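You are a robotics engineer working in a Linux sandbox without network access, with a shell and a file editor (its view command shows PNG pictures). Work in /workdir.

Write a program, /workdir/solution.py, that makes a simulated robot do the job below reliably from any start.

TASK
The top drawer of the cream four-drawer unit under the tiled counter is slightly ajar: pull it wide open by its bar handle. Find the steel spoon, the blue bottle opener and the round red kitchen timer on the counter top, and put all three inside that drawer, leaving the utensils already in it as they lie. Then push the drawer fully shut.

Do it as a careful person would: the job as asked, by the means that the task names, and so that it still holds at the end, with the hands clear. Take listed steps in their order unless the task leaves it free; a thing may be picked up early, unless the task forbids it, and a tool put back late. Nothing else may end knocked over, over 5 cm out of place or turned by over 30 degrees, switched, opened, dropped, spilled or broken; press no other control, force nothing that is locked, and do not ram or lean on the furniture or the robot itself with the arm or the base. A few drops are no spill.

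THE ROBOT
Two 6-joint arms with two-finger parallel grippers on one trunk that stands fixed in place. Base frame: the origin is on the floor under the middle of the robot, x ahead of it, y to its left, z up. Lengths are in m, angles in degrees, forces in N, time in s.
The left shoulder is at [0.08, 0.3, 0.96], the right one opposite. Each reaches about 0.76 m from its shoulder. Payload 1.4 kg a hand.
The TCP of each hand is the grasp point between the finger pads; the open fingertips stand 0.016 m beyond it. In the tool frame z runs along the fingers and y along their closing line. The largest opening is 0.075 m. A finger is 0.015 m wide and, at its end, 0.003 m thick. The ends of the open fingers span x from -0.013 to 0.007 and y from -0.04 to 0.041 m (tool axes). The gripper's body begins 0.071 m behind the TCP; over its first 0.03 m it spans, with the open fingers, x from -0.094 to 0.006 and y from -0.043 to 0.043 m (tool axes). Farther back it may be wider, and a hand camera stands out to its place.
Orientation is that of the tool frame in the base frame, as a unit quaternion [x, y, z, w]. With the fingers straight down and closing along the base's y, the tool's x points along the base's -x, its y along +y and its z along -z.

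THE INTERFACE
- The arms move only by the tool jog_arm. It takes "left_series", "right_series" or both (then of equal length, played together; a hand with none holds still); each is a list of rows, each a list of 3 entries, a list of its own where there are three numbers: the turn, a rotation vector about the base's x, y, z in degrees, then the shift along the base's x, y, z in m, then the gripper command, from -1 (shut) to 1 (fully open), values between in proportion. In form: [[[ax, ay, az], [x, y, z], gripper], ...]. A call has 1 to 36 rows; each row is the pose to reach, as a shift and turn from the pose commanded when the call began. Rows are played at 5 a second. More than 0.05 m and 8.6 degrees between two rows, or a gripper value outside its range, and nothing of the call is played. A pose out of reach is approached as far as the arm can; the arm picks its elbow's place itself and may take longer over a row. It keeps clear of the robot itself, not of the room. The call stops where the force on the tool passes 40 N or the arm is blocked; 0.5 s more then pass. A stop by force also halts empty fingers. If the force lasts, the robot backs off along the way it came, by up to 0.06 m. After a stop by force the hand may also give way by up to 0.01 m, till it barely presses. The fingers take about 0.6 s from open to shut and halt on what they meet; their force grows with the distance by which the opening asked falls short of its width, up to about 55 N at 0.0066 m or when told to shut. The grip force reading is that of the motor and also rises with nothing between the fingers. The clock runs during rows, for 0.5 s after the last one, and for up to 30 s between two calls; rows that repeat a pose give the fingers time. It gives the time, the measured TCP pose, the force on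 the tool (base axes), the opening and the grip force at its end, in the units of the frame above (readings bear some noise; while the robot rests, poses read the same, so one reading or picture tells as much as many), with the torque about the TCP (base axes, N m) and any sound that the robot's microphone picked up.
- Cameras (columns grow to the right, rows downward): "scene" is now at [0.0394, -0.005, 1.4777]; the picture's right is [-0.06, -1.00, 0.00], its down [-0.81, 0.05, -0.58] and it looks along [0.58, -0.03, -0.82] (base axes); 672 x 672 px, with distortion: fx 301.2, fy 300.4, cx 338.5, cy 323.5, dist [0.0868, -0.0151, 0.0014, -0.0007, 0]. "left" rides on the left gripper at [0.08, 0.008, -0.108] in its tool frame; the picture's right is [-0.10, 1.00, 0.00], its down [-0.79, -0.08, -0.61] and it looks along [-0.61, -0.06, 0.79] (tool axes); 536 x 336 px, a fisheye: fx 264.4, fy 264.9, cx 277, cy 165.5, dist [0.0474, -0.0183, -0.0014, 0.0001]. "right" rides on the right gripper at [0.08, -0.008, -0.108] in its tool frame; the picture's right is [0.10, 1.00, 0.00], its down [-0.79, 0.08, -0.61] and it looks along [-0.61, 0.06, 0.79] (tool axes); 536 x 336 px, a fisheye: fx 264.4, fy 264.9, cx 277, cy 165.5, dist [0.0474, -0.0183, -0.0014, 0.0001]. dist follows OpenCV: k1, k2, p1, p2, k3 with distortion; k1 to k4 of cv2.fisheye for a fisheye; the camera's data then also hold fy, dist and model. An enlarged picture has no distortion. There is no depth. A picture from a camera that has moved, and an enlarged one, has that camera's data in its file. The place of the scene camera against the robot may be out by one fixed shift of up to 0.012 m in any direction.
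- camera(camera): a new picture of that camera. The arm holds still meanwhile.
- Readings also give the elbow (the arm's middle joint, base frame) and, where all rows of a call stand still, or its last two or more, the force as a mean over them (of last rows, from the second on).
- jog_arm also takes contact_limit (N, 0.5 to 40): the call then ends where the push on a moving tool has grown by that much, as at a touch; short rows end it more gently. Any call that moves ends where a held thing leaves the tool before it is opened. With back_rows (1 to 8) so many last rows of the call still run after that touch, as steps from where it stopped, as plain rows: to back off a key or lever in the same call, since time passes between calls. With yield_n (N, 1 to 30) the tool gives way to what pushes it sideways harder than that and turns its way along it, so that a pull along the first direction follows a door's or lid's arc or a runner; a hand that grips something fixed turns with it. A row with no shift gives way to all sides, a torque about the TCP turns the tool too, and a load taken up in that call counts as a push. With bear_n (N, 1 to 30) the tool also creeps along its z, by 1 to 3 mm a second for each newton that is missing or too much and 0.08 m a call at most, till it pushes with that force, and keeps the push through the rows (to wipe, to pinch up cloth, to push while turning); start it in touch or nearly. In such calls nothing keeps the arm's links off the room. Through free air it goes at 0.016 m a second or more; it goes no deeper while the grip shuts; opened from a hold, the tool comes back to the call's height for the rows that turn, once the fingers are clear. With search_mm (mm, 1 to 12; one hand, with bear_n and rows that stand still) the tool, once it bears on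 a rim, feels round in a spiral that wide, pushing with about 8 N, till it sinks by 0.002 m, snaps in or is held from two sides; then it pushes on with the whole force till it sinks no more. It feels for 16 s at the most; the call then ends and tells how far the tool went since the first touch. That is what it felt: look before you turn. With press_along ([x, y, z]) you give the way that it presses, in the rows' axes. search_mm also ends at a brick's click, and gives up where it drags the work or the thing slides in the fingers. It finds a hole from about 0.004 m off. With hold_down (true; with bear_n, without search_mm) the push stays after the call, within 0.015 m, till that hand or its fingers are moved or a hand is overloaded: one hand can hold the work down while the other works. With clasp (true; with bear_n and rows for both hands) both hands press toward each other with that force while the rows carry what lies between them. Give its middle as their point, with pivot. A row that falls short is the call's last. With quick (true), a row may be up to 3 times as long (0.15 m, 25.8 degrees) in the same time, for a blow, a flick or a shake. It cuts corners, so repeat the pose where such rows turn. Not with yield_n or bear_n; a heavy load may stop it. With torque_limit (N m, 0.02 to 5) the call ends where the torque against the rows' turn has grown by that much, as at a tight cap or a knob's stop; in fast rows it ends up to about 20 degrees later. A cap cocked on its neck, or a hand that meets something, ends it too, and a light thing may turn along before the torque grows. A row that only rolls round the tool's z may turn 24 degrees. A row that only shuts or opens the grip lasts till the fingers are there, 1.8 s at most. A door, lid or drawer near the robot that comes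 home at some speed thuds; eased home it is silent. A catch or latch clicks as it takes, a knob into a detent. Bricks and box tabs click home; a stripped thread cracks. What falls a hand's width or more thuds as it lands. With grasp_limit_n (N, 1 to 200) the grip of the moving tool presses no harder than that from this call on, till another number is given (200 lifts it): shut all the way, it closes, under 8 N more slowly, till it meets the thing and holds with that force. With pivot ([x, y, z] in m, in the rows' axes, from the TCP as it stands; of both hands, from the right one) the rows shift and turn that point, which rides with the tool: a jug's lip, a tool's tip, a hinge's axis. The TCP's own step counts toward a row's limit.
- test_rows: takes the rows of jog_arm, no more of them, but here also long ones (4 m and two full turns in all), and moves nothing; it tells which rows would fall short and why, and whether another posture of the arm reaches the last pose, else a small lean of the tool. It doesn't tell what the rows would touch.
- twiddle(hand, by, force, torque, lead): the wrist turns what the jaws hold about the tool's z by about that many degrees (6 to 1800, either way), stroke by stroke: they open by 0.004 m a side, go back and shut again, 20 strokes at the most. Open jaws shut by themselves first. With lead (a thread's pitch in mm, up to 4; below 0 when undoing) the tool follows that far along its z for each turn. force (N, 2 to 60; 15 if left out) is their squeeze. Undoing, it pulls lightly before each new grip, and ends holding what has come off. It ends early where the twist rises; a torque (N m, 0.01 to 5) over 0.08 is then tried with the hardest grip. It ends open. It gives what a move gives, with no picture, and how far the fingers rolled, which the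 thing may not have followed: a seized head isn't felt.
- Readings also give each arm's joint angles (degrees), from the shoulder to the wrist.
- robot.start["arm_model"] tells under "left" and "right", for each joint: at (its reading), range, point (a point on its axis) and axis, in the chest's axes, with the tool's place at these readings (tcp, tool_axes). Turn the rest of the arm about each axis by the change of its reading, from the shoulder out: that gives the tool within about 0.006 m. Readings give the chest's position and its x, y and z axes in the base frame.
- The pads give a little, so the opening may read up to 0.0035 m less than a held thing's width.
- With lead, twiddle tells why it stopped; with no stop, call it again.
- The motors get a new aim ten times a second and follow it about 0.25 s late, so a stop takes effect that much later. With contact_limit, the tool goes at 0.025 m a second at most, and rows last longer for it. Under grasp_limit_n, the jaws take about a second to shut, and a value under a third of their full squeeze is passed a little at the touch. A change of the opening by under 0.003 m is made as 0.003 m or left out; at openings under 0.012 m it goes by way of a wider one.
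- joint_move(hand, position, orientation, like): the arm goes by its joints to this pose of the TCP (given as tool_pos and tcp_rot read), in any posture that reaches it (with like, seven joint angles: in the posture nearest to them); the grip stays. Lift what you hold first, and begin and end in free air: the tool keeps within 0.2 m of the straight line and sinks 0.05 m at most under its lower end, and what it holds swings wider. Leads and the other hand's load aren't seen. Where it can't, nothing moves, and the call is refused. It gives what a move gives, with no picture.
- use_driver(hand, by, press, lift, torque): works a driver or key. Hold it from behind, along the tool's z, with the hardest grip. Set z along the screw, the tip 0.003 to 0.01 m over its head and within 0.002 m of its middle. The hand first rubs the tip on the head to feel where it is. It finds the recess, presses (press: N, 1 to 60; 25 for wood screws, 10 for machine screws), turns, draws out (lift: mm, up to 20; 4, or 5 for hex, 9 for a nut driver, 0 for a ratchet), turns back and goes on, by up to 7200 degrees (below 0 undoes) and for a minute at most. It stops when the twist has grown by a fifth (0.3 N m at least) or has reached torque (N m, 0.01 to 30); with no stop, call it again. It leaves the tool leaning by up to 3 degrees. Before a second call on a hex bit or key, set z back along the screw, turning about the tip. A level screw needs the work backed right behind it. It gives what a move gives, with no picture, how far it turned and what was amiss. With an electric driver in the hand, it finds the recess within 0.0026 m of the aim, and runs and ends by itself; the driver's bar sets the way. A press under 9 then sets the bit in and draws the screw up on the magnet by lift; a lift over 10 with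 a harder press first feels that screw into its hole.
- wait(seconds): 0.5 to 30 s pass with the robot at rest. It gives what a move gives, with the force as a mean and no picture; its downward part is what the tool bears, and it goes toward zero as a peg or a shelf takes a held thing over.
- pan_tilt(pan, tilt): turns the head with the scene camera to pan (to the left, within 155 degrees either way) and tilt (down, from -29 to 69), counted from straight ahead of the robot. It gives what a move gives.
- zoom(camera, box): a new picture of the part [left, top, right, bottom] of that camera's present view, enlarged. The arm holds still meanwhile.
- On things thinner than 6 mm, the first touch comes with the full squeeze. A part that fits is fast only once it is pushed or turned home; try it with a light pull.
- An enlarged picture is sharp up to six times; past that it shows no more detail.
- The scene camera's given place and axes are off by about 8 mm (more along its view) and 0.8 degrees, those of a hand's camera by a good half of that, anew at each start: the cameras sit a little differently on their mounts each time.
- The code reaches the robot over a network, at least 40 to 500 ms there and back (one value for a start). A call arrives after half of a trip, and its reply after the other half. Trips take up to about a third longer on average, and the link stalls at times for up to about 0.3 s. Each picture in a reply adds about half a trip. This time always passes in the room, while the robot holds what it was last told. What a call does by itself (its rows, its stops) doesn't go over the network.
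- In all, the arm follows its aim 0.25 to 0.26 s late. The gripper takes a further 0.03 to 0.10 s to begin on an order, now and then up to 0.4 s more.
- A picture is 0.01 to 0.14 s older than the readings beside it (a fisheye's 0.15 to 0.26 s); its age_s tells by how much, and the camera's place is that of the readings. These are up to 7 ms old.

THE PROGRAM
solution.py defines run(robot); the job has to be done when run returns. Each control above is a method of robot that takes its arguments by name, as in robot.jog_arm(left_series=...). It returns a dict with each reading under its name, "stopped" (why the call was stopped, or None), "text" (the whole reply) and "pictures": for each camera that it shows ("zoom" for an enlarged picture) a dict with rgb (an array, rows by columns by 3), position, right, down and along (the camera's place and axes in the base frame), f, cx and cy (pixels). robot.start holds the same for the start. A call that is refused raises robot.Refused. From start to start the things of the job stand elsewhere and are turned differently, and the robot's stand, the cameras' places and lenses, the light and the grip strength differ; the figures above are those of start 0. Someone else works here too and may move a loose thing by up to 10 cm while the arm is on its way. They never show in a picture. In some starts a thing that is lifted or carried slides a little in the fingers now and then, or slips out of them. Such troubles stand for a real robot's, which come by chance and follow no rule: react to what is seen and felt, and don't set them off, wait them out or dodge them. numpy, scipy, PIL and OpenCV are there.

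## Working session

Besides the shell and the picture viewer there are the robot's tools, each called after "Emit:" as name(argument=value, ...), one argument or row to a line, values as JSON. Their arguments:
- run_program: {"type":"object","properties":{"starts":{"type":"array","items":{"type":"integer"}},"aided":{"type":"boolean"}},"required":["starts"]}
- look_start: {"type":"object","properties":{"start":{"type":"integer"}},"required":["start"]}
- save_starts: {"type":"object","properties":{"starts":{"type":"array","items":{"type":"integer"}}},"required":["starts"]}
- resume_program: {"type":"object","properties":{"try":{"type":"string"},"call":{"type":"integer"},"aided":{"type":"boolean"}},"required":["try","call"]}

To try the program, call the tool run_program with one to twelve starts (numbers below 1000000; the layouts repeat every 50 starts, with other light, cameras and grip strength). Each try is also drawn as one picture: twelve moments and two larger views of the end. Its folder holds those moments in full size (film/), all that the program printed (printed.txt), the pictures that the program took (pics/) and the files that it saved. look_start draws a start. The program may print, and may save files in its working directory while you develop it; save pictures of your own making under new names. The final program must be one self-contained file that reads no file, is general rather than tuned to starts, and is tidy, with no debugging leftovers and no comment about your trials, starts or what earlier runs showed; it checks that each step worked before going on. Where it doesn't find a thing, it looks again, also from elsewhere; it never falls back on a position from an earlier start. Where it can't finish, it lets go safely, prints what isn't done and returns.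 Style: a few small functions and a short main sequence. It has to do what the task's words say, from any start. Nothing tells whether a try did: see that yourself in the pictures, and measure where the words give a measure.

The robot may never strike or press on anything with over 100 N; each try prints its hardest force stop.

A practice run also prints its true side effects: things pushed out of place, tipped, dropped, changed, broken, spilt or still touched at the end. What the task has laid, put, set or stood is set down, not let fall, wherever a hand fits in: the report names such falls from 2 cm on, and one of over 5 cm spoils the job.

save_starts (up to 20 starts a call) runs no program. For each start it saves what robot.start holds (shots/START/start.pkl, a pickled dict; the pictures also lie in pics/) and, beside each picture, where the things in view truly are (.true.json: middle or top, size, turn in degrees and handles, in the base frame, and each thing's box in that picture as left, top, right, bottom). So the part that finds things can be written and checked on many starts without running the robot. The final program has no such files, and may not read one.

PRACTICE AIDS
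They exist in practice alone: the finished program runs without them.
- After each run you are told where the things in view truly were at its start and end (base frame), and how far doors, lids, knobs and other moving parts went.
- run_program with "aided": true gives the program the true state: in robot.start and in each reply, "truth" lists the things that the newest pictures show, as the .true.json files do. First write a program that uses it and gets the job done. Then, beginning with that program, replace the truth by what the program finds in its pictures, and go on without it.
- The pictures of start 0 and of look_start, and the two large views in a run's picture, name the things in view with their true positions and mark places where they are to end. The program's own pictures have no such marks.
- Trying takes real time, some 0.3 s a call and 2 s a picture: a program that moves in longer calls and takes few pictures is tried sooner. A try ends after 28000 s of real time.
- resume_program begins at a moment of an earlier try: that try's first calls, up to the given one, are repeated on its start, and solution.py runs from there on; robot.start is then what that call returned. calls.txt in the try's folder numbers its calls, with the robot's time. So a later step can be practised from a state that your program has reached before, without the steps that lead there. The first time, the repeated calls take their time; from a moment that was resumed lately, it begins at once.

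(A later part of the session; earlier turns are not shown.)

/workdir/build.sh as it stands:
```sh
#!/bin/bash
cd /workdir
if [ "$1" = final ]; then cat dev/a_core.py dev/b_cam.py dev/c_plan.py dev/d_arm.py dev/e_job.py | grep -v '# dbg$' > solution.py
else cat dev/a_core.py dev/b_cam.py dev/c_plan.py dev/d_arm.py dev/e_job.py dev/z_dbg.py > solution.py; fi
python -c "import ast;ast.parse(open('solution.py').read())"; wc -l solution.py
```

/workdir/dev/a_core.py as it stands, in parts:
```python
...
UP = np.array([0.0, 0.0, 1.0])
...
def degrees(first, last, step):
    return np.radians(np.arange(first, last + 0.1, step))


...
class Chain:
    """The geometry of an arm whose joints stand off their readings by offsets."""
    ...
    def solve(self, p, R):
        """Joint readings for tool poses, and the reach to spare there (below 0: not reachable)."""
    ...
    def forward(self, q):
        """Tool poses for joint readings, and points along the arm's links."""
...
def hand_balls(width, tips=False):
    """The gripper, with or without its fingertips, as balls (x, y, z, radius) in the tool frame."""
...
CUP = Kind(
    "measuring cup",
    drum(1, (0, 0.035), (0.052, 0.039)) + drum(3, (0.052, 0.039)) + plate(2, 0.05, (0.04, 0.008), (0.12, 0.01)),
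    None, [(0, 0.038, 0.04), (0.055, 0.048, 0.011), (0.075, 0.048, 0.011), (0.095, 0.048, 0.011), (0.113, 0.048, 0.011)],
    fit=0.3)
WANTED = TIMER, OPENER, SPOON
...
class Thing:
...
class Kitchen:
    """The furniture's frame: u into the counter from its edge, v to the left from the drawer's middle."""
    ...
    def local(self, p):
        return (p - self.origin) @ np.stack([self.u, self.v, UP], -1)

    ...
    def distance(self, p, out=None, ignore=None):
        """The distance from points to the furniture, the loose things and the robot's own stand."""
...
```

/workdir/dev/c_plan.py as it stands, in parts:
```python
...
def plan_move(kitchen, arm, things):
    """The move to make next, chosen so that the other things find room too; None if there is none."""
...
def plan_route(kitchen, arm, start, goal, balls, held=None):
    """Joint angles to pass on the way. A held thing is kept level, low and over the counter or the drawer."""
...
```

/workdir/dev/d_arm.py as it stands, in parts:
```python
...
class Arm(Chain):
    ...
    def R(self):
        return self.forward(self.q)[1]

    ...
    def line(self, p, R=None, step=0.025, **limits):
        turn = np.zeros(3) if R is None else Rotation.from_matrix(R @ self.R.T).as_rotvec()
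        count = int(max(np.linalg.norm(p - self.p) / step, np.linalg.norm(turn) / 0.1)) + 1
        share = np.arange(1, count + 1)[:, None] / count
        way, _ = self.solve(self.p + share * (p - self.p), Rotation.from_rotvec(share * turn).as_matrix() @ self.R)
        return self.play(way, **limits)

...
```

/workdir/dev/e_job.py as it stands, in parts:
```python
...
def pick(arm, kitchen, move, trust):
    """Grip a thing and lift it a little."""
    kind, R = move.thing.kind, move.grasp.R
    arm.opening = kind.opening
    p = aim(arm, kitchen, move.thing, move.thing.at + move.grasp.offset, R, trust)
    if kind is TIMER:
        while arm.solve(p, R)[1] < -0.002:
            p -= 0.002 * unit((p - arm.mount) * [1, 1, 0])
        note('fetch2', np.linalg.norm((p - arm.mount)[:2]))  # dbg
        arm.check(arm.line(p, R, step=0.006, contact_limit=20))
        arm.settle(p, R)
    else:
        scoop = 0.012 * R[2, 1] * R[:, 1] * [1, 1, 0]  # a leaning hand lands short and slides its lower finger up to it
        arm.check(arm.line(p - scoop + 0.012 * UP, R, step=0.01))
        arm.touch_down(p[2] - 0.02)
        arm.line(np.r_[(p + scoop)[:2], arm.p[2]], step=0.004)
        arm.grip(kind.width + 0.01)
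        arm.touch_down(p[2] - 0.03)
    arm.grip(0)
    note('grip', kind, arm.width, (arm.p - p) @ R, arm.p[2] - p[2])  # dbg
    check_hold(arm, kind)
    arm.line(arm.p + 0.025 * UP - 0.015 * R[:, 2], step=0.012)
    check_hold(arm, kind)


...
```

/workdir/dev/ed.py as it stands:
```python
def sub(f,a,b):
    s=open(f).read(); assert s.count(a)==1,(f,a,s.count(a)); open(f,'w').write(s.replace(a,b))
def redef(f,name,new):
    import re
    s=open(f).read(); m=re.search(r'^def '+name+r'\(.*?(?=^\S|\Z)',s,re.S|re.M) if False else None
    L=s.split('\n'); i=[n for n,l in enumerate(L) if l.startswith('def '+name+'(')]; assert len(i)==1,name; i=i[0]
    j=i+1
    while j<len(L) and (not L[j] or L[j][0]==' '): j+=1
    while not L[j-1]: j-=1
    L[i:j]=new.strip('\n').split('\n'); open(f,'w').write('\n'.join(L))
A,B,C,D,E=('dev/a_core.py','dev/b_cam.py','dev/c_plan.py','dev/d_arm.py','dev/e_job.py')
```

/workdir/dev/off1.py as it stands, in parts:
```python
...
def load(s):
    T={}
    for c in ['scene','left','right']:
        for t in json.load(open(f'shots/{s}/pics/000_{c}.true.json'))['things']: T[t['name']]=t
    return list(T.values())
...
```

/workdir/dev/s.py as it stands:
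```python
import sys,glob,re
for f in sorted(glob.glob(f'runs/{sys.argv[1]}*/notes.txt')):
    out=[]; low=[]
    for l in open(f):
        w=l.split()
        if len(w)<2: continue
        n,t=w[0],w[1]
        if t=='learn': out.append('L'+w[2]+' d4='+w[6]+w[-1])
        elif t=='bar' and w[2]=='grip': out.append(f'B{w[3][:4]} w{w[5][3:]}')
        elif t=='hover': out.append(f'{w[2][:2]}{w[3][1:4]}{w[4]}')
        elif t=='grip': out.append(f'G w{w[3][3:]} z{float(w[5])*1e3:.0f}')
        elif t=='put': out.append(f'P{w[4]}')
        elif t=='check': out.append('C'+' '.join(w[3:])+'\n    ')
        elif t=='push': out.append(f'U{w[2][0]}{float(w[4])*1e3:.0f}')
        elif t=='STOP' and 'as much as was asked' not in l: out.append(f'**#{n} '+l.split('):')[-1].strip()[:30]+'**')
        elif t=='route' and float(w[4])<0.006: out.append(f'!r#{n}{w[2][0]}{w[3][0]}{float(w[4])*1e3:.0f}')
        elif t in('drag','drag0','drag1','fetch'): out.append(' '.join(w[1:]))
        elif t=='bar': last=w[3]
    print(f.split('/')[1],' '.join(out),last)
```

```bash
cd /workdir; python dev/s.py 038; cat dev/cup.py; python dev/cup.py 038
```

```text
038_start105 B0.19 w11 L5 d4=3.2,[2,1,1,2,1] sp.54[9,-5,-2] sp.56[-4,1,1] G w07 z-6 P[1,1,-4] C[356,-203] [6,-1] -3
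     bo.19[4,2,-2] bo.12[4,0,-2] G w17 z-2 !r#92rb-11 P[4,7,1] C[116,-75] [1,13] -3
     ti.58[1,0,3] ti.50[-2,1,2] G w61 z-6 ti.38[-14,0,1] P[3,6,-2] C[148,-187] [0,0] -34
     B0.19 w11 Ul-21 Ul-21 [18,6,789]
038_start109 B0.29 w10 L4 d4=1.5,[2,1,3,2] sp.51[-2,-4,0] sp.47[-1,0,0] G w07 z-3 P[3,4,-1] C[164,-195] [2,2] -2
     bo.21[4,0,-2] bo.20[-2,-1,1] G w17 z-8 !r#92rb-14 P[5,6,1] C[132,-83] [-1,9] 2
     ti.57[5,-5,0] ti.57[-2,0,2] G w61 z1 ti.49[-8,1,13] P[8,5,-4] C[348,-211] [4,6] -45
     B0.33 w09 Ul-23 Ul-22 [21,4,789]
038_start111 B0.20 w11 L6 d4=-0.2,[6,1,2,2,3,3] sp.59[5,1,-1] sp.11[-1,11,-2] sp.60[6,0,-1] sp.64[2,0,0] G w09 z-4 P[1,3,-2] C[172,-115] [-1,18] -2
     bo.24[-1,3,1] bo.22[2,-1,-1] G w18 z-5 !r#116rb4 P[4,5,-1] C[116,-155] [-3,11] 2
     ti.58[1,-4,0] ti.56[-1,0,3] G w61 z-5 ti.50[-11,1,4] P[7,4,-5] C[340,-211] [-3,9] -45
     B0.17 w12 Ul-6 Ul-6 [12,1,789]
038_start112 B0.23 w12 L5 d4=0.1,[2,1,3,2,3] sp.61[5,1,-1] sp.57[1,-1,0] G w08 z-1 **#59 the held thing left the tool; ** sp.59[5,1,-1] sp.54[1,0,0] G w09 z-1 **#83 the held thing left the tool; ** sp.58[6,3,-1] sp.49[0,-2,0] G w09 z-2 P[4,1,-3] C[356,-203] [8,6] 3
     bo.27[-5,2,2] bo.24[1,0,-1] G w18 z-6 !r#139rb-3 P[3,7,-4] C[116,-83] [-7,6] 2
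     ti.00[-50,-18,8] ti.59[-2,-4,3] ti.55[0,-1,2] G w60 z-5 ti.43[-10,1,4] P[2,3,-7] C[148,-195] [-5,-5] -35
     B0.21 w11 Ul-12 Ul-11 [20,-2,789]
038_start113 B0.25 w11 L6 d4=0.2,[0,1,2,3,1,3] sp.65[6,1,-2] sp.56[-1,0,0] G w09 z-1 P[2,4,1] C[116,-107] [-3,16] -2
     bo.43[1,5,1] bo.39[1,0,0] G w18 z-5 !r#97rb3 P[6,8,1] C[156,-147] [4,14] 0
     ti.60[2,-3,0] ti.55[-1,-1,2] G w61 z-1 ti.41[0,0,0] P[5,2,0] C[364,-211] [-2,9] -55
     B0.18 w11 Ur-12 Ur-12 [6,0,789]
038_start114 B0.27 w12 L5 d4=-0.2,[0,2,2,4,5] sp.46[-3,-3,0] sp.47[1,-1,0] G w07 z-3 P[4,6,0] C[140,-163] [2,10] -4
     bo.34[8,-11,-7] bo.42[0,3,2] G w19 z-6 !r#94rb-14 P[3,8,0] C[124,-99] [10,16] -3
     ti.49[2,2,0] ti.43[-2,0,3] G w61 z-4 ti.32[-24,12,24] !r#129rt2 P[3,2,23] ti.29[19,-11,-2] P[8,4,5] C[380,-203] [7,-5] -45
     B0.27 w12 Ul-5 Ul-6 [18,5,789]
038_start115 B0.26 w11 L3 d4=1.4,[3,4,2] sp.51[5,0,-3] sp.50[-2,0,1] G w07 z-5 !r#55rs-5 P[5,3,-3] C[404,-155] [2,15] 2
     bo.45[4,-1,-1] bo.45[0,0,0] G w19 z-6 **#88 the held thing left the tool; ** bo.50[3,-1,-1] bo.49[1,1,0] G w19 z-6 !r#113rb-1 P[3,5,8] C[124,-163] [5,13] -4
     fetch timer [62,0] [8,1,42] 0.006 ([564,-237,900] y335) ti.35[6,-3,1] ti.31[-8,1,7] G w60 z-10 !r#139rt-3 ti.12[-17,0,-5] P[1,0,-1] ti.00[41,12,2] ti.55[2,-6,0] ti.54[0,0,0] G w61 z-1 ti.40[-4,-1,10] P[2,1,2] C[340,-211] [1,2] -45
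     B0.19 w11 Ul-15 Ul-15 [9,3,789]
038_start116 B0.27 w10 L6 d4=-3.0,[1,1,1,1,7,3] sp.52[-3,-1,0] sp.53[-3,-1,0] G w07 z-1 P[1,0,0] C[172,-107] [-1,-6] 0
     bo.18[3,1,-1] bo.14[0,-1,0] G w19 z-1 P[0,2,-1] C[124,-99] [0,-6] 2
     ti.59[2,1,0] ti.57[1,1,0] G w61 z-0 ti.44[-3,2,4] P[0,-1,-1] C[348,-211] [1,5] -55
     B0.23 w10 Ur-17 Ur-17 [15,2,789]
038_start117 B0.14 w12 L5 d4=2.4,[3,1,2,1,1] sp.54[6,-2,0] sp.67[-2,0,0] G w08 z-4 P[4,5,-3] C[172,-203] [-4,0] 2
     bo.24[0,4,1] bo.15[4,-2,-2] G w17 z-4 !r#97rb-8 P[8,9,-1] C[116,-83] [-4,15] -6
     ti.59[-1,-3,4] ti.47[-1,-1,2] G w61 z-2 ti.38[-6,-1,1] P[5,5,-3] C[164,-67] [-2,4] -55
     B0.21 w12 Ur-7 Ur-7 [15,-3,789]
038_start118 B0.25 w11 L6 d4=0.1,[2,2,3,2,2,1] sp.53[10,0,-2] sp.48[1,0,0] G w09 z-4 !r#65rs3 P[1,5,1] C[108,-99] [0,22] -2
     bo.36[4,1,-1] bo.35[0,0,0] G w18 z-4 !r#98rb2 P[0,3,0] C[148,-203] [1,3] -2
     ti.56[-1,2,3] ti.52[2,0,-1] G w61 z-2 ti.44[-12,1,10] P[0,2,-2] C[164,-99] [1,0] -65
     B0.26 w11 Ul-21 Ul-21 [8,0,789]
import sys,glob,re,numpy as np
for f in sorted(sum([glob.glob(f'runs/{p}*/notes.txt') for p in sys.argv[1:]],[])):
    r=[np.array(list(map(int,re.findall(r'\[(-?\d+),(-?\d+),\d+\] y(\d+)',l)[0]))) for l in open(f) if 'seen measu' in l]
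    if r: d=np.array(r)-r[0]; d[:,2]=(d[:,2]+180)%360-180; print(f.split('/')[1][4:],' '.join(f'{np.hypot(*x[:2]):.0f}/{x[2]}' for x in d[1:]),end='; ')
start105 0/0 0/0 0/0; start109 1/0 1/0 1/0; start111 0/0 0/0 0/0 0/0; start112 0/0 0/0 0/0 0/0 0/0 0/0; start113 0/0 0/0 0/0; start114 0/0 0/0 0/0; start115 0/0 0/0 0/0 0/0 0/0 0/0; start116 0/0 0/0 1/0; start117 0/0 0/0 0/0; start118 0/0 0/0 0/0; 
```

View /workdir/runs/038_start112/film.png

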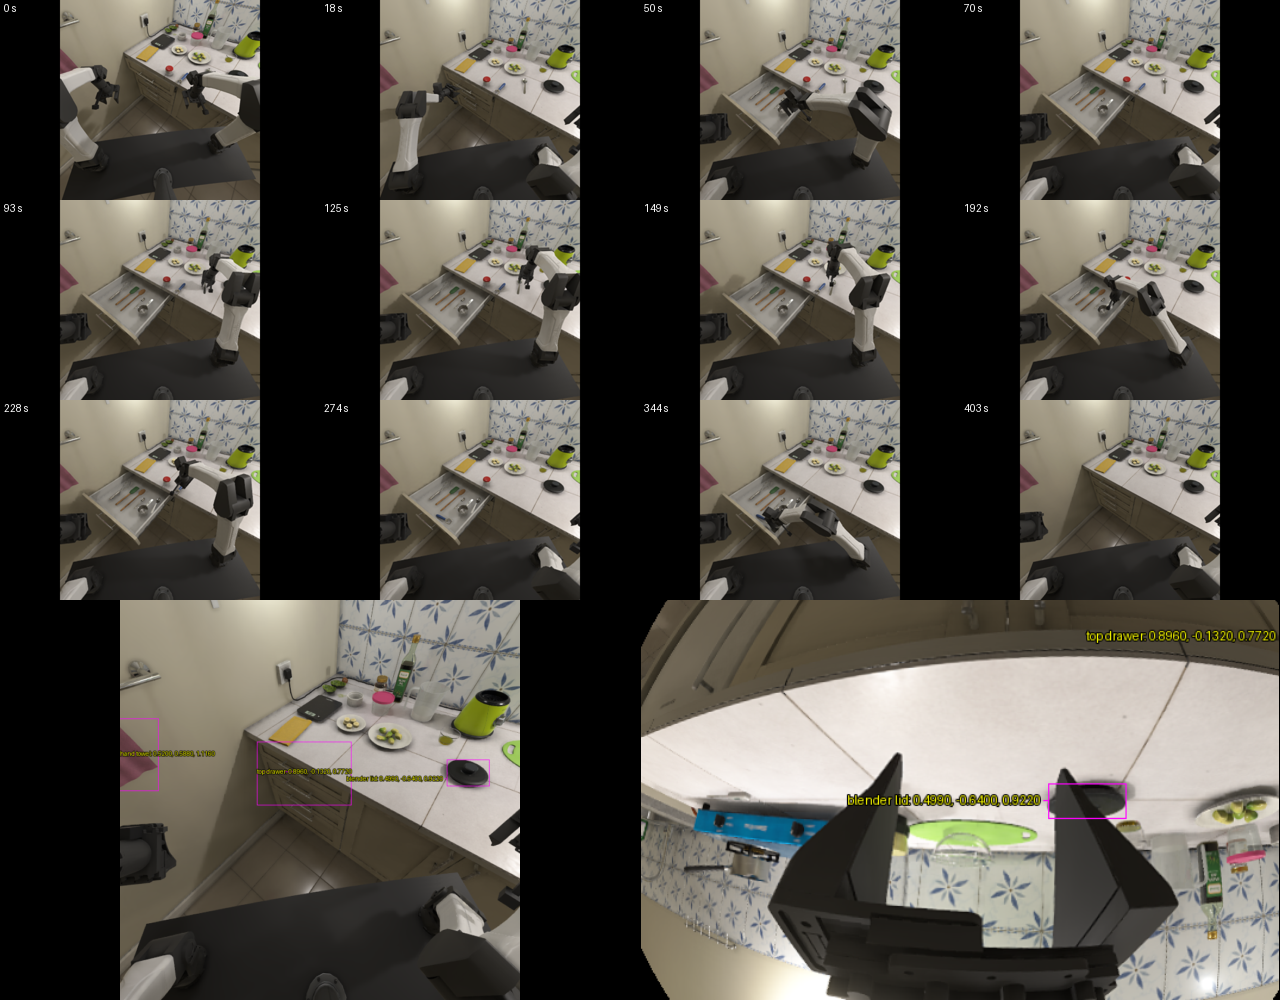

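```bash
cd /workdir; cat dev/off1.py | head -30; ls runs/038_start109/ ; grep -n -E 'route|packing' runs/038_start109/notes.txt
```

```text
import json,sys,time
for f in ('a_core','c_plan','truth'): exec(open(f'dev/{f}.py').read())
def note(*a): pass
RIGHT,LEFT=Chain(MOUNT['right']),Chain(MOUNT['left'])
def load(s):
    T={}
    for c in ['scene','left','right']:
        for t in json.load(open(f'shots/{s}/pics/000_{c}.true.json'))['things']: T[t['name']]=t
    return list(T.values())
def setup(s):
    T=load(s); k=true_kitchen(T); k.out=plan_opening(k,LEFT)[0]-0.02; k.free=true_free()
    for kind in WANTED:
        th=true_thing(T,kind)
        if th: k.things[kind]=th
    k.things[CUP]=Thing(CUP,k.point(k.bar_u+0.238,-0.16,FLOOR),k.yaw)
    return k
if __name__=='__main__':
  for s in (map(int,sys.argv[1:]) if len(sys.argv)>1 else range(38)):
    k=setup(s); t0=time.time(); out=f'{s:2d} {k.out:.2f}'
    while True:
        todo=[t for t in k.things.values() if t.at[2]>0.85]
        m=plan_move(k,RIGHT,todo)
        if not m: out+=' | NONE '+' '.join(t.kind.name+str(len(plan_grasps(k,RIGHT,t))) for t in todo) if todo else ''; break
        g=m.grasp; l=k.local(m.goal.at); room=room_at(k,m.goal.kind,m.goal.at[None],np.array([m.goal.yaw]))[0]
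        cl=k.clearance(RIGHT,RIGHT.solve(m.p,m.R)[0],hand_balls(min(m.thing.kind.width+.014,WIDEST)),ignore=m.thing.kind)
        out+=' | %s t%.0f l%.0f c%.0f > %.2f %.2f y%.0f r%.0f c%.0f'%(m.thing.kind.name[:2],np.degrees(g.tilt),np.degrees(g.lean),g.clear*1e3,l[0]-k.bar_u,l[1],np.degrees(m.goal.yaw-k.yaw)%360,room*1e3,cl*1e3)
        k.things[m.thing.kind]=m.goal
    print(out,round(time.time()-t0),flush=True)
calls.txt
film
film.png
log.pkl
notes.txt
pics
printed.txt
solution.py
state108.pkl
state44.pkl
state76.pkl
25:44 packing timer t32 l0 c28 ([500,-38,754] y45) bottl t45 l-15 c16 ([440,217,754] y245) spoon t20 l0 c22 ([383,105,754] y285)
32:60 route right spoon 0.013
44:76 packing timer t32 l0 c28 ([500,-38,754] y45) bottl t40 l-25 c16 ([440,206,754] y245)
52:92 route right bottl -0.014
64:108 packing timer t32 l0 c28 ([500,-38,754] y45)
71:121 route right timer 0.024
73:125 route right timer 0.019
```

```bash
cd /workdir; cat > dev/t30.py <<'EOF'
import json,sys,pickle
for f in ('a_core','c_plan'): exec(open(f'dev/{f}.py').read())
def note(*a): pass
S=pickle.load(open(sys.argv[1],'rb'))
arm=Chain(S['mount'],S['offsets']); k=Kitchen(*S['k'][:3]); k.free=S['k'][3]
K={x.name:x for x in (*WANTED,CUP)}
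for n,at,y in S['things']: k.things[K[n]]=Thing(K[n],at,y)
m=plan_move(k,arm,[t for t in k.things.values() if t.at[2]>0.85])
thing,grasp=m.thing,m.grasp
held = thing.balls() - [*(thing.at + grasp.offset), 0]
balls = np.r_[hand_balls(thing.kind.width), np.c_[held[:, :3] @ grasp.R, held[:, 3]]]
p0=thing.at+grasp.offset+0.025*UP-0.015*grasp.R[:,2]
q0=arm.solve(p0,grasp.R)[0]; q1=arm.solve(m.p+0.07*UP,m.R)[0]
way=np.array([q0,*plan_route(k,arm,q0,q1,balls,thing.kind)])
print(thing.kind.name,np.degrees(way).round())
for a,b in zip(way,way[1:]):
  for s in np.linspace(0,1,9)[:-1]:
    q=a+s*(b-a); p,R,links=arm.forward(q)
    pts=np.r_[p+balls[:,:3]@R.T,links]; rad=np.r_[balls[:,3],[0.04]*6]
    d=k.distance(pts,ignore=thing.kind)-rad; i=d.argmin()
    print((k.local(p)*1e3).round(), i,len(balls),round(d[i]*1e3),(k.local(pts[i])*1e3).round(), round(k.bar_u*1e3))
EOF
python dev/t30.py runs/038_start109/state76.pkl
```

```text
Traceback (most recent call last):
  File "/workdir/dev/t30.py", line 14, in <module>
    way=np.array([q0,*plan_route(k,arm,q0,q1,balls,thing.kind)])
                      ~~~~~~~~~~^^^^^^^^^^^^^^^^^^^^^^^^^^^^^^
  File "<string>", line 235, in plan_route
AttributeError: 'Chain' object has no attribute 'hand'
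```

```bash
cd /workdir; sed -i "s/^K={/arm.hand='right'\nK={/" dev/t30.py; python dev/t30.py runs/038_start109/state76.pkl
```

```text
bottle opener [[  0.  43.  59.  33.  19. -55.]
 [ 28.  57.  34.  32.  -6. -41.]
 [ 43.  59.  41.  40.  -6. -34.]
 [ 51.  61.  36.  42.  -7. -24.]
 [ 53.  62.  46.  31.   6.  -9.]]
[ 196. -255.  959.] 24 25 19 [ 209. -303.  941.] -447
[ 182. -229.  963.] 24 25 23 [ 195. -277.  945.] -447
[ 165. -204.  966.] 24 25 27 [ 179. -252.  949.] -447
[ 147. -180.  970.] 2 25 31 [ 111. -210.  993.] -447
[ 127. -157.  974.] 24 25 27 [ 141. -204.  957.] -447
[ 104. -135.  979.] 24 25 20 [ 119. -182.  961.] -447
[  80. -114.  983.] 24 25 24 [  95. -161.  965.] -447
[ 54. -95. 988.] 18 25 29 [  56. -232. 1010.] -447
[ 27. -78. 992.] 18 25 39 [  28. -215. 1011.] -447
[  5. -75. 980.] 24 25 39 [  21. -122.  961.] -447
[-17. -74. 968.] 24 25 28 [  -0. -120.  950.] -447
[-39. -73. 956.] 24 25 23 [ -22. -120.  939.] -447
[-61. -74. 945.] 24 25 30 [ -43. -121.  929.] -447
[-83. -76. 933.] 24 25 45 [ -64. -123.  919.] -447
[-104.  -79.  922.] 24 25 63 [ -85. -126.  909.] -447
[-126.  -82.  912.] 24 25 69 [-105. -130.  900.] -447
[-146.  -87.  901.] 24 25 59 [-125. -134.  891.] -447
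[-158.  -86.  902.] 24 25 59 [-136. -133.  891.] -447
[-169.  -84.  902.] 24 25 54 [-148. -131.  891.] -447
[-180.  -83.  902.] 24 25 50 [-159. -130.  891.] -447
[-192.  -82.  903.] 24 25 46 [-171. -129.  891.] -447
[-203.  -81.  903.] 24 25 43 [-182. -128.  891.] -447
[-215.  -80.  904.] 24 25 42 [-194. -127.  891.] -447
[-226.  -80.  904.] 24 25 41 [-206. -126.  891.] -447
[-238.  -80.  905.] 24 25 42 [-217. -126.  891.] -447
[-247.  -79.  897.] 24 25 36 [-228. -126.  882.] -447
[-257.  -79.  889.] 24 25 32 [-238. -125.  874.] -447
[-266.  -79.  882.] 24 25 30 [-248. -126.  866.] -447
[-276.  -79.  875.] 24 25 29 [-258. -126.  858.] -447
[-285.  -80.  868.] 24 25 31 [-269. -127.  851.] -447
[-295.  -81.  861.] 24 25 34 [-279. -128.  844.] -447
[-304.  -83.  855.] 24 25 38 [-289. -130.  837.] -447
```

```bash
cd /workdir; cat > /tmp/p.py <<'EOF'
exec(open('dev/ed.py').read())
sub(E,'''    arm.line(arm.p + 0.025 * UP - 0.015 * R[:, 2], step=0.012)
''','''    arm.line(arm.p + 0.025 * UP - 0.015 * R[:, 2], step=0.012)
    note('lift', kind, arm.p - p, Rotation.from_matrix(arm.R @ R.T).as_rotvec(degrees=True).round(1).tolist())  # dbg
''')
EOF
python /tmp/p.py; ./build.sh
```

```text
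1361 solution.py
```

Emit:
run_program(
  starts=[119,120,121,122,123,124,125,126,127,128],
)

```text
start 119: the program ran to its end; ended at 305 s after 184 calls; force stops 0; side effects: none; picture: runs/039_start119/film.png
truly, at the start (base frame, m): top drawer middle [0.896, -0.132, 0.772], slid to 0.05 (shut 0.0, open 0.475); bottle opener middle [0.565, -0.286, 0.912], turned -47.0 degrees; steel spoon middle [0.505, -0.465, 0.908], turned 55.0 degrees; kitchen timer middle [0.658, -0.165, 0.917], turned 118.0 degrees; hand towel middle [0.556, 0.553, 1.116], its own corners [[0.441, 0.642, 0.989], [0.645, 0.446, 0.992], [0.662, 0.468, 0.995], [0.465, 0.661, 0.999]], 7% lying open; dial middle [0.658, -0.165, 0.948], turned to 0.0 degrees (shut 0.0, open 355.0); left cupboard door middle [0.416, -0.403, 0.506], turned to 0.0 degrees (shut 0.0, open 108.0); blender lid middle [0.534, -0.675, 0.922], turned -135.0 degrees
truly, at the end (base frame, m): top drawer middle [0.931, -0.167, 0.772], slid to 0.0 (shut 0.0, open 0.475); hand towel middle [0.556, 0.553, 1.116], its own corners [[0.441, 0.642, 0.989], [0.645, 0.446, 0.992], [0.662, 0.468, 0.995], [0.465, 0.661, 0.999]], 7% lying open
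truly, parts that move: top drawer slides from 0 (shut) to 475 (open) mm: 50 at the start, 0 to 454.9 on the way, 0 at the end; dial turns from 0 (shut) to 355 (open) degrees: 0 at the start, 0 to 0 on the way, 0 at the end; left cupboard door turns from 0 (shut) to 108 (open) degrees: 0 at the start, 0 to 0 on the way, 0 at the end; second drawer slides from 0 (shut) to 475 (open) mm: 0 at the start, 0 to 0 on the way, 0 at the end; kitchen scale tare button slides from 0 (shut) to 2 (open) mm: -0 at the start, -0 to -0 on the way, -0 at the end; third drawer slides from 0 (shut) to 475 (open) mm: 0 at the start, 0 to 0 on the way, 0 at the end
Looking again, as the spoon is no longer where it was seen.

start 120: the program ran to its end; ended at 267 s after 171 calls; force stops 0; side effects: none; picture: runs/039_start120/film.png
truly, at the start (base frame, m): top drawer middle [0.719, -0.238, 0.772], slid to 0.05 (shut 0.0, open 0.475); steel spoon middle [0.298, -0.501, 0.908], turned -105.0 degrees; kitchen timer middle [0.582, -0.401, 0.917], turned -30.0 degrees; hand towel middle [0.379, 0.447, 1.116], its own corners [[0.264, 0.536, 0.989], [0.468, 0.34, 0.992], [0.485, 0.363, 0.995], [0.288, 0.555, 0.999]], 7% lying open; dial middle [0.582, -0.401, 0.948], turned to 0.0 degrees (shut 0.0, open 355.0); piece of avocado middle [0.62, -0.532, 0.915], turned -115.0 degrees; piece of avocado middle [0.592, -0.569, 0.917], turned 165.0 degrees
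truly, at the end (base frame, m): top drawer middle [0.754, -0.274, 0.772], slid to 0.0 (shut 0.0, open 0.475); hand towel middle [0.379, 0.447, 1.116], its own corners [[0.264, 0.536, 0.989], [0.462, 0.332, 0.993], [0.485, 0.363, 0.995], [0.288, 0.555, 0.999]], 7% lying open; blender lid middle [0.357, -0.781, 0.922], turned -135.0 degrees
truly, parts that move: top drawer slides from 0 (shut) to 475 (open) mm: 50 at the start, 0 to 335.6 on the way, 0 at the end; dial turns from 0 (shut) to 355 (open) degrees: 0 at the start, 0 to 0.1 on the way, 0.1 at the end; second drawer slides from 0 (shut) to 475 (open) mm: 0 at the start, 0 to 0 on the way, 0 at the end; kitchen scale tare button slides from 0 (shut) to 2 (open) mm: -0 at the start, -0 to -0 on the way, -0 at the end; third drawer slides from 0 (shut) to 475 (open) mm: 0 at the start, 0 to 0 on the way, 0 at the end

start 121: the program ran to its end; ended at 334 s after 180 calls; force stops 0; side effects: none; picture: runs/039_start121/film.png
truly, at the start (base frame, m): top drawer middle [0.79, -0.167, 0.772], slid to 0.05 (shut 0.0, open 0.475); bottle opener middle [0.468, -0.284, 0.912], turned -48.0 degrees; steel spoon middle [0.414, -0.438, 0.908], turned 14.0 degrees; kitchen timer middle [0.651, -0.303, 0.917], turned 66.0 degrees; hand towel middle [0.45, 0.518, 1.116], its own corners [[0.335, 0.607, 0.989], [0.539, 0.411, 0.992], [0.556, 0.433, 0.995], [0.359, 0.625, 0.999]], 7% lying open; dial middle [0.651, -0.303, 0.948], turned to 0.0 degrees (shut 0.0, open 355.0); left cupboard door middle [0.31, -0.438, 0.506], turned to 0.0 degrees (shut 0.0, open 108.0); piece of avocado middle [0.662, -0.499, 0.917], turned 165.0 degrees; piece of avocado middle [0.691, -0.461, 0.915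], turned -115.0 degrees
truly, at the end (base frame, m): top drawer middle [0.825, -0.203, 0.772], slid to 0.0 (shut 0.0, open 0.475); hand towel middle [0.45, 0.518, 1.116], its own corners [[0.335, 0.607, 0.989], [0.539, 0.411, 0.992], [0.556, 0.433, 0.995], [0.359, 0.625, 0.999]], 7% lying open; blender lid middle [0.428, -0.711, 0.922], turned -135.0 degrees
truly, parts that move: top drawer slides from 0 (shut) to 475 (open) mm: 50 at the start, 0 to 421.4 on the way, 0 at the end; dial turns from 0 (shut) to 355 (open) degrees: 0 at the start, 0 to 0 on the way, 0 at the end; left cupboard door turns from 0 (shut) to 108 (open) degrees: 0 at the start, 0 to 0 on the way, 0 at the end; second drawer slides from 0 (shut) to 475 (open) mm: 0 at the start, 0 to 0 on the way, 0 at the end; kitchen scale tare button slides from 0 (shut) to 2 (open) mm: -0 at the start, -0 to -0 on the way, -0 at the end; third drawer slides from 0 (shut) to 475 (open) mm: 0 at the start, 0 to 0 on the way, 0 at the end
Looking again, as the spoon is no longer where it was seen.

start 122: the program ran to its end; ended at 281 s after 169 calls; force stops 0; side effects: none; picture: runs/039_start122/film.png
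truly, at the start (base frame, m): top drawer middle [0.86, -0.167, 0.772], slid to 0.05 (shut 0.0, open 0.475); bottle opener middle [0.678, -0.302, 0.912], turned -122.0 degrees; steel spoon middle [0.532, -0.356, 0.908], turned -38.0 degrees; kitchen timer middle [0.547, -0.256, 0.917], turned 67.0 degrees; dial middle [0.547, -0.256, 0.948], turned to 0.0 degrees (shut 0.0, open 355.0); hand towel middle [0.52, 0.518, 1.116], its own corners [[0.406, 0.607, 0.989], [0.609, 0.411, 0.992], [0.626, 0.433, 0.995], [0.43, 0.625, 0.999]], 7% lying open; left cupboard door middle [0.38, -0.438, 0.506], turned to 0.0 degrees (shut 0.0, open 108.0)
truly, at the end (base frame, m): top drawer middle [0.896, -0.203, 0.772], slid to 0.0 (shut 0.0, open 0.475); hand towel middle [0.52, 0.518, 1.116], its own corners [[0.406, 0.607, 0.989], [0.609, 0.411, 0.992], [0.626, 0.433, 0.995], [0.43, 0.625, 0.999]], 7% lying open
truly, parts that move: top drawer slides from 0 (shut) to 475 (open) mm: 50 at the start, 0 to 439.8 on the way, 0 at the end; dial turns from 0 (shut) to 355 (open) degrees: 0 at the start, 0 to 0 on the way, 0 at the end; left cupboard door turns from 0 (shut) to 108 (open) degrees: 0 at the start, 0 to 0 on the way, 0 at the end; second drawer slides from 0 (shut) to 475 (open) mm: 0 at the start, 0 to 0 on the way, 0 at the end; kitchen scale tare button slides from 0 (shut) to 2 (open) mm: -0 at the start, -0 to -0 on the way, -0 at the end; third drawer slides from 0 (shut) to 475 (open) mm: 0 at the start, 0 to 0 on the way, 0 at the end

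start 123: the program ran to its end; ended at 266 s after 161 calls; force stops 0; side effects: none; picture: runs/039_start123/film.png
truly, at the start (base frame, m): top drawer middle [0.86, -0.097, 0.772], slid to 0.05 (shut 0.0, open 0.475); bottle opener middle [0.528, -0.232, 0.912], turned -52.0 degrees; steel spoon middle [0.455, -0.413, 0.908], turned 19.0 degrees; kitchen timer middle [0.679, -0.17, 0.917], turned -135.0 degrees; hand towel middle [0.52, 0.588, 1.116], its own corners [[0.406, 0.678, 0.989], [0.609, 0.481, 0.992], [0.626, 0.504, 0.995], [0.43, 0.696, 0.999]], 7% lying open; dial middle [0.679, -0.17, 0.948], turned to 0.0 degrees (shut 0.0, open 355.0); left cupboard door middle [0.38, -0.367, 0.506], turned to 0.0 degrees (shut 0.0, open 108.0); blender lid middle [0.499, -0.64, 0.922], turned -135.0 degrees
truly, at the end (base frame, m): top drawer middle [0.896, -0.132, 0.772], slid to 0.0 (shut 0.0, open 0.475); hand towel middle [0.52, 0.588, 1.116], its own corners [[0.406, 0.678, 0.989], [0.609, 0.481, 0.992], [0.626, 0.504, 0.995], [0.43, 0.696, 0.999]], 7% lying open; blender lid middle [0.499, -0.64, 0.922], turned -135.0 degrees
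truly, parts that move: top drawer slides from 0 (shut) to 475 (open) mm: 50 at the start, 0 to 451.3 on the way, 0 at the end; dial turns from 0 (shut) to 355 (open) degrees: 0 at the start, 0 to 3.4 on the way, 1 at the end; left cupboard door turns from 0 (shut) to 108 (open) degrees: 0 at the start, 0 to 0 on the way, 0 at the end; second drawer slides from 0 (shut) to 475 (open) mm: 0 at the start, 0 to 0 on the way, 0 at the end; kitchen scale tare button slides from 0 (shut) to 2 (open) mm: -0 at the start, -0 to -0 on the way, -0 at the end; third drawer slides from 0 (shut) to 475 (open) mm: 0 at the start, 0 to 0 on the way, 0 at the end

start 124: the program ran to its end; ended at 308 s after 182 calls; force stops 0; side effects: none; picture: runs/039_start124/film.png
truly, at the start (base frame, m): top drawer middle [0.896, -0.132, 0.772], slid to 0.05 (shut 0.0, open 0.475); bottle opener middle [0.6, -0.276, 0.912], turned -59.0 degrees; steel spoon middle [0.497, -0.484, 0.908], turned 85.0 degrees; kitchen timer middle [0.634, -0.188, 0.917], turned 52.0 degrees; dial middle [0.634, -0.188, 0.948], turned to 0.0 degrees (shut 0.0, open 355.0); hand towel middle [0.556, 0.553, 1.116], its own corners [[0.441, 0.642, 0.989], [0.645, 0.446, 0.992], [0.662, 0.468, 0.995], [0.465, 0.661, 0.999]], 7% lying open; left cupboard door middle [0.416, -0.403, 0.506], turned to 0.0 degrees (shut 0.0, open 108.0); blender lid middle [0.534, -0.675, 0.922], turned -135.0 degrees
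truly, at the end (base frame, m): top drawer middle [0.931, -0.167, 0.772], slid to -0.0 (shut 0.0, open 0.475); hand towel middle [0.556, 0.553, 1.116], its own corners [[0.441, 0.642, 0.989], [0.645, 0.446, 0.992], [0.662, 0.468, 0.995], [0.465, 0.661, 0.999]], 7% lying open
truly, parts that move: top drawer slides from 0 (shut) to 475 (open) mm: 50 at the start, 0 to 454.9 on the way, -0 at the end; dial turns from 0 (shut) to 355 (open) degrees: 0 at the start, 0 to 0 on the way, 0 at the end; left cupboard door turns from 0 (shut) to 108 (open) degrees: 0 at the start, 0 to 0 on the way, 0 at the end; second drawer slides from 0 (shut) to 475 (open) mm: 0 at the start, 0 to 0 on the way, 0 at the end; kitchen scale tare button slides from 0 (shut) to 2 (open) mm: -0 at the start, -0 to -0 on the way, -0 at the end; third drawer slides from 0 (shut) to 475 (open) mm: 0 at the start, 0 to 0 on the way, 0 at the end
Looking again, as the spoon is not in the fingers.

start 125: the program ran to its end; ended at 410 s after 237 calls; force stops 0; side effects: none; picture: runs/039_start125/film.png
truly, at the start (base frame, m): top drawer middle [0.896, -0.132, 0.772], slid to 0.05 (shut 0.0, open 0.475); bottle opener middle [0.651, -0.297, 0.912], turned -135.0 degrees; steel spoon middle [0.523, -0.44, 0.908], turned -36.0 degrees; kitchen timer middle [0.612, -0.238, 0.917], turned -51.0 degrees; dial middle [0.612, -0.238, 0.948], turned to 0.0 degrees (shut 0.0, open 355.0); hand towel middle [0.556, 0.553, 1.116], its own corners [[0.441, 0.642, 0.989], [0.645, 0.446, 0.992], [0.662, 0.468, 0.995], [0.465, 0.661, 0.999]], 7% lying open; left cupboard door middle [0.416, -0.403, 0.506], turned to 0.0 degrees (shut 0.0, open 108.0); blender lid middle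 [0.534, -0.675, 0.922], turned -135.0 degrees
truly, at the end (base frame, m): top drawer middle [0.931, -0.167, 0.772], slid to 0.0 (shut 0.0, open 0.475); hand towel middle [0.556, 0.553, 1.116], its own corners [[0.441, 0.642, 0.989], [0.645, 0.446, 0.992], [0.662, 0.468, 0.995], [0.465, 0.661, 0.999]], 7% lying open
truly, parts that move: top drawer slides from 0 (shut) to 475 (open) mm: 50 at the start, 0 to 458.8 on the way, 0 at the end; dial turns from 0 (shut) to 355 (open) degrees: 0 at the start, 0 to 0 on the way, 0 at the end; left cupboard door turns from 0 (shut) to 108 (open) degrees: 0 at the start, 0 to 0 on the way, 0 at the end; second drawer slides from 0 (shut) to 475 (open) mm: 0 at the start, 0 to 0 on the way, 0 at the end; kitchen scale tare button slides from 0 (shut) to 2 (open) mm: -0 at the start, -0 to -0 on the way, -0 at the end; third drawer slides from 0 (shut) to 475 (open) mm: 0 at the start, 0 to 0 on the way, 0 at the end
Looking again, as the bottle opener is no longer where it was seen.
Looking again, as the bottle opener is no longer where it was seen.
Looking again, as the bottle opener is no longer where it was seen.
Looking again, as the bottle opener is no longer where it was seen.
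Looking again, as the bottle opener is no longer where it was seen.

start 126: the program ran to its end; ended at 373 s after 229 calls; force stops 0; side effects: none; picture: runs/039_start126/film.png
truly, at the start (base frame, m): top drawer middle [0.896, -0.061, 0.772], slid to 0.05 (shut 0.0, open 0.475); bottle opener middle [0.595, -0.222, 0.912], turned -46.0 degrees; steel spoon middle [0.481, -0.402, 0.908], turned -127.0 degrees; kitchen timer middle [0.665, -0.118, 0.917], turned 135.0 degrees; dial middle [0.665, -0.118, 0.948], turned to 0.0 degrees (shut 0.0, open 355.0); left cupboard door middle [0.416, -0.332, 0.506], turned to 0.0 degrees (shut 0.0, open 108.0); hand towel middle [0.556, 0.624, 1.116], its own corners [[0.441, 0.713, 0.989], [0.645, 0.517, 0.992], [0.662, 0.539, 0.995], [0.465, 0.731, 0.999]], 7% lying open; blender lid middle [0.534, -0.605, 0.922], turned -135.0 degrees
truly, at the end (base frame, m): top drawer middle [0.931, -0.097, 0.772], slid to 0.0 (shut 0.0, open 0.475); blender lid middle [0.534, -0.605, 0.922], turned -135.0 degrees
truly, parts that move: top drawer slides from 0 (shut) to 475 (open) mm: 50 at the start, 0 to 455.5 on the way, 0 at the end; dial turns from 0 (shut) to 355 (open) degrees: 0 at the start, 0 to 1 on the way, 1 at the end; left cupboard door turns from 0 (shut) to 108 (open) degrees: 0 at the start, 0 to 0 on the way, 0 at the end; second drawer slides from 0 (shut) to 475 (open) mm: 0 at the start, 0 to 0 on the way, 0 at the end; kitchen scale tare button slides from 0 (shut) to 2 (open) mm: -0 at the start, -0 to -0 on the way, -0 at the end; third drawer slides from 0 (shut) to 475 (open) mm: 0 at the start, 0 to 0 on the way, 0 at the end

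start 127: the program ran to its end; ended at 297 s after 183 calls; force stops 0; side effects: none; picture: runs/039_start127/film.png
truly, at the start (base frame, m): top drawer middle [0.79, -0.167, 0.772], slid to 0.05 (shut 0.0, open 0.475); bottle opener middle [0.471, -0.289, 0.912], turned 135.0 degrees; steel spoon middle [0.407, -0.521, 0.908], turned 132.0 degrees; kitchen timer middle [0.544, -0.185, 0.917], turned 149.0 degrees; dial middle [0.544, -0.185, 0.948], turned to 0.0 degrees (shut 0.0, open 355.0); hand towel middle [0.45, 0.518, 1.116], its own corners [[0.335, 0.607, 0.989], [0.539, 0.411, 0.992], [0.556, 0.433, 0.995], [0.359, 0.625, 0.999]], 7% lying open; left cupboard door middle [0.31, -0.438, 0.506], turned to 0.0 degrees (shut 0.0, open 108.0); piece of avocado middle [0.662, -0.499, 0.917], turned 165.0 degrees; piece of avocado middle [0.691, -0.461, 0.915], turned -115.0 degrees
truly, at the end (base frame, m): top drawer middle [0.825, -0.203, 0.772], slid to -0.0 (shut 0.0, open 0.475); hand towel middle [0.45, 0.518, 1.116], its own corners [[0.335, 0.607, 0.989], [0.539, 0.411, 0.992], [0.556, 0.433, 0.995], [0.359, 0.625, 0.999]], 7% lying open; blender lid middle [0.428, -0.711, 0.922], turned -135.0 degrees
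truly, parts that move: top drawer slides from 0 (shut) to 475 (open) mm: 50 at the start, 0 to 428.9 on the way, -0 at the end; dial turns from 0 (shut) to 355 (open) degrees: 0 at the start, 0 to 0 on the way, 0 at the end; left cupboard door turns from 0 (shut) to 108 (open) degrees: 0 at the start, 0 to 0 on the way, 0 at the end; second drawer slides from 0 (shut) to 475 (open) mm: 0 at the start, 0 to 0 on the way, 0 at the end; kitchen scale tare button slides from 0 (shut) to 2 (open) mm: -0 at the start, -0 to -0 on the way, -0 at the end; third drawer slides from 0 (shut) to 475 (open) mm: 0 at the start, 0 to 0 on the way, 0 at the end
Looking again, as the bottle opener is no longer where it was seen.

start 128: the program ran to its end; ended at 327 s after 168 calls; force stops 0; side effects: none; picture: runs/039_start128/film.png
truly, at the start (base frame, m): top drawer middle [0.79, -0.167, 0.772], slid to 0.05 (shut 0.0, open 0.475); bottle opener middle [0.532, -0.213, 0.912], turned -138.0 degrees; steel spoon middle [0.416, -0.431, 0.908], turned 30.0 degrees; kitchen timer middle [0.643, -0.307, 0.917], turned 54.0 degrees; hand towel middle [0.45, 0.518, 1.116], its own corners [[0.335, 0.607, 0.989], [0.539, 0.411, 0.992], [0.556, 0.433, 0.995], [0.359, 0.625, 0.999]], 7% lying open; dial middle [0.643, -0.307, 0.948], turned to 0.0 degrees (shut 0.0, open 355.0); left cupboard door middle [0.31, -0.438, 0.506], turned to 0.0 degrees (shut 0.0, open 108.0); piece of avocado middle [0.662, -0.499, 0.917], turned 165.0 degrees; piece of avocado middle [0.691, -0.461, 0.915], turned -115.0 degrees
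truly, at the end (base frame, m): top drawer middle [0.825, -0.203, 0.772], slid to -0.0 (shut 0.0, open 0.475); hand towel middle [0.45, 0.518, 1.116], its own corners [[0.335, 0.607, 0.989], [0.539, 0.411, 0.992], [0.556, 0.433, 0.995], [0.359, 0.625, 0.999]], 7% lying open; blender lid middle [0.428, -0.711, 0.922], turned -135.0 degrees
truly, parts that move: top drawer slides from 0 (shut) to 475 (open) mm: 50 at the start, 0 to 423.2 on the way, -0 at the end; dial turns from 0 (shut) to 355 (open) degrees: 0 at the start, 0 to 0 on the way, 0 at the end; left cupboard door turns from 0 (shut) to 108 (open) degrees: 0 at the start, 0 to 0 on the way, 0 at the end; second drawer slides from 0 (shut) to 475 (open) mm: 0 at the start, 0 to 0 on the way, 0 at the end; kitchen scale tare button slides from 0 (shut) to 2 (open) mm: -0 at the start, -0 to -0 on the way, -0 at the end; third drawer slides from 0 (shut) to 475 (open) mm: 0 at the start, 0 to 0 on the way, 0 at the end
```

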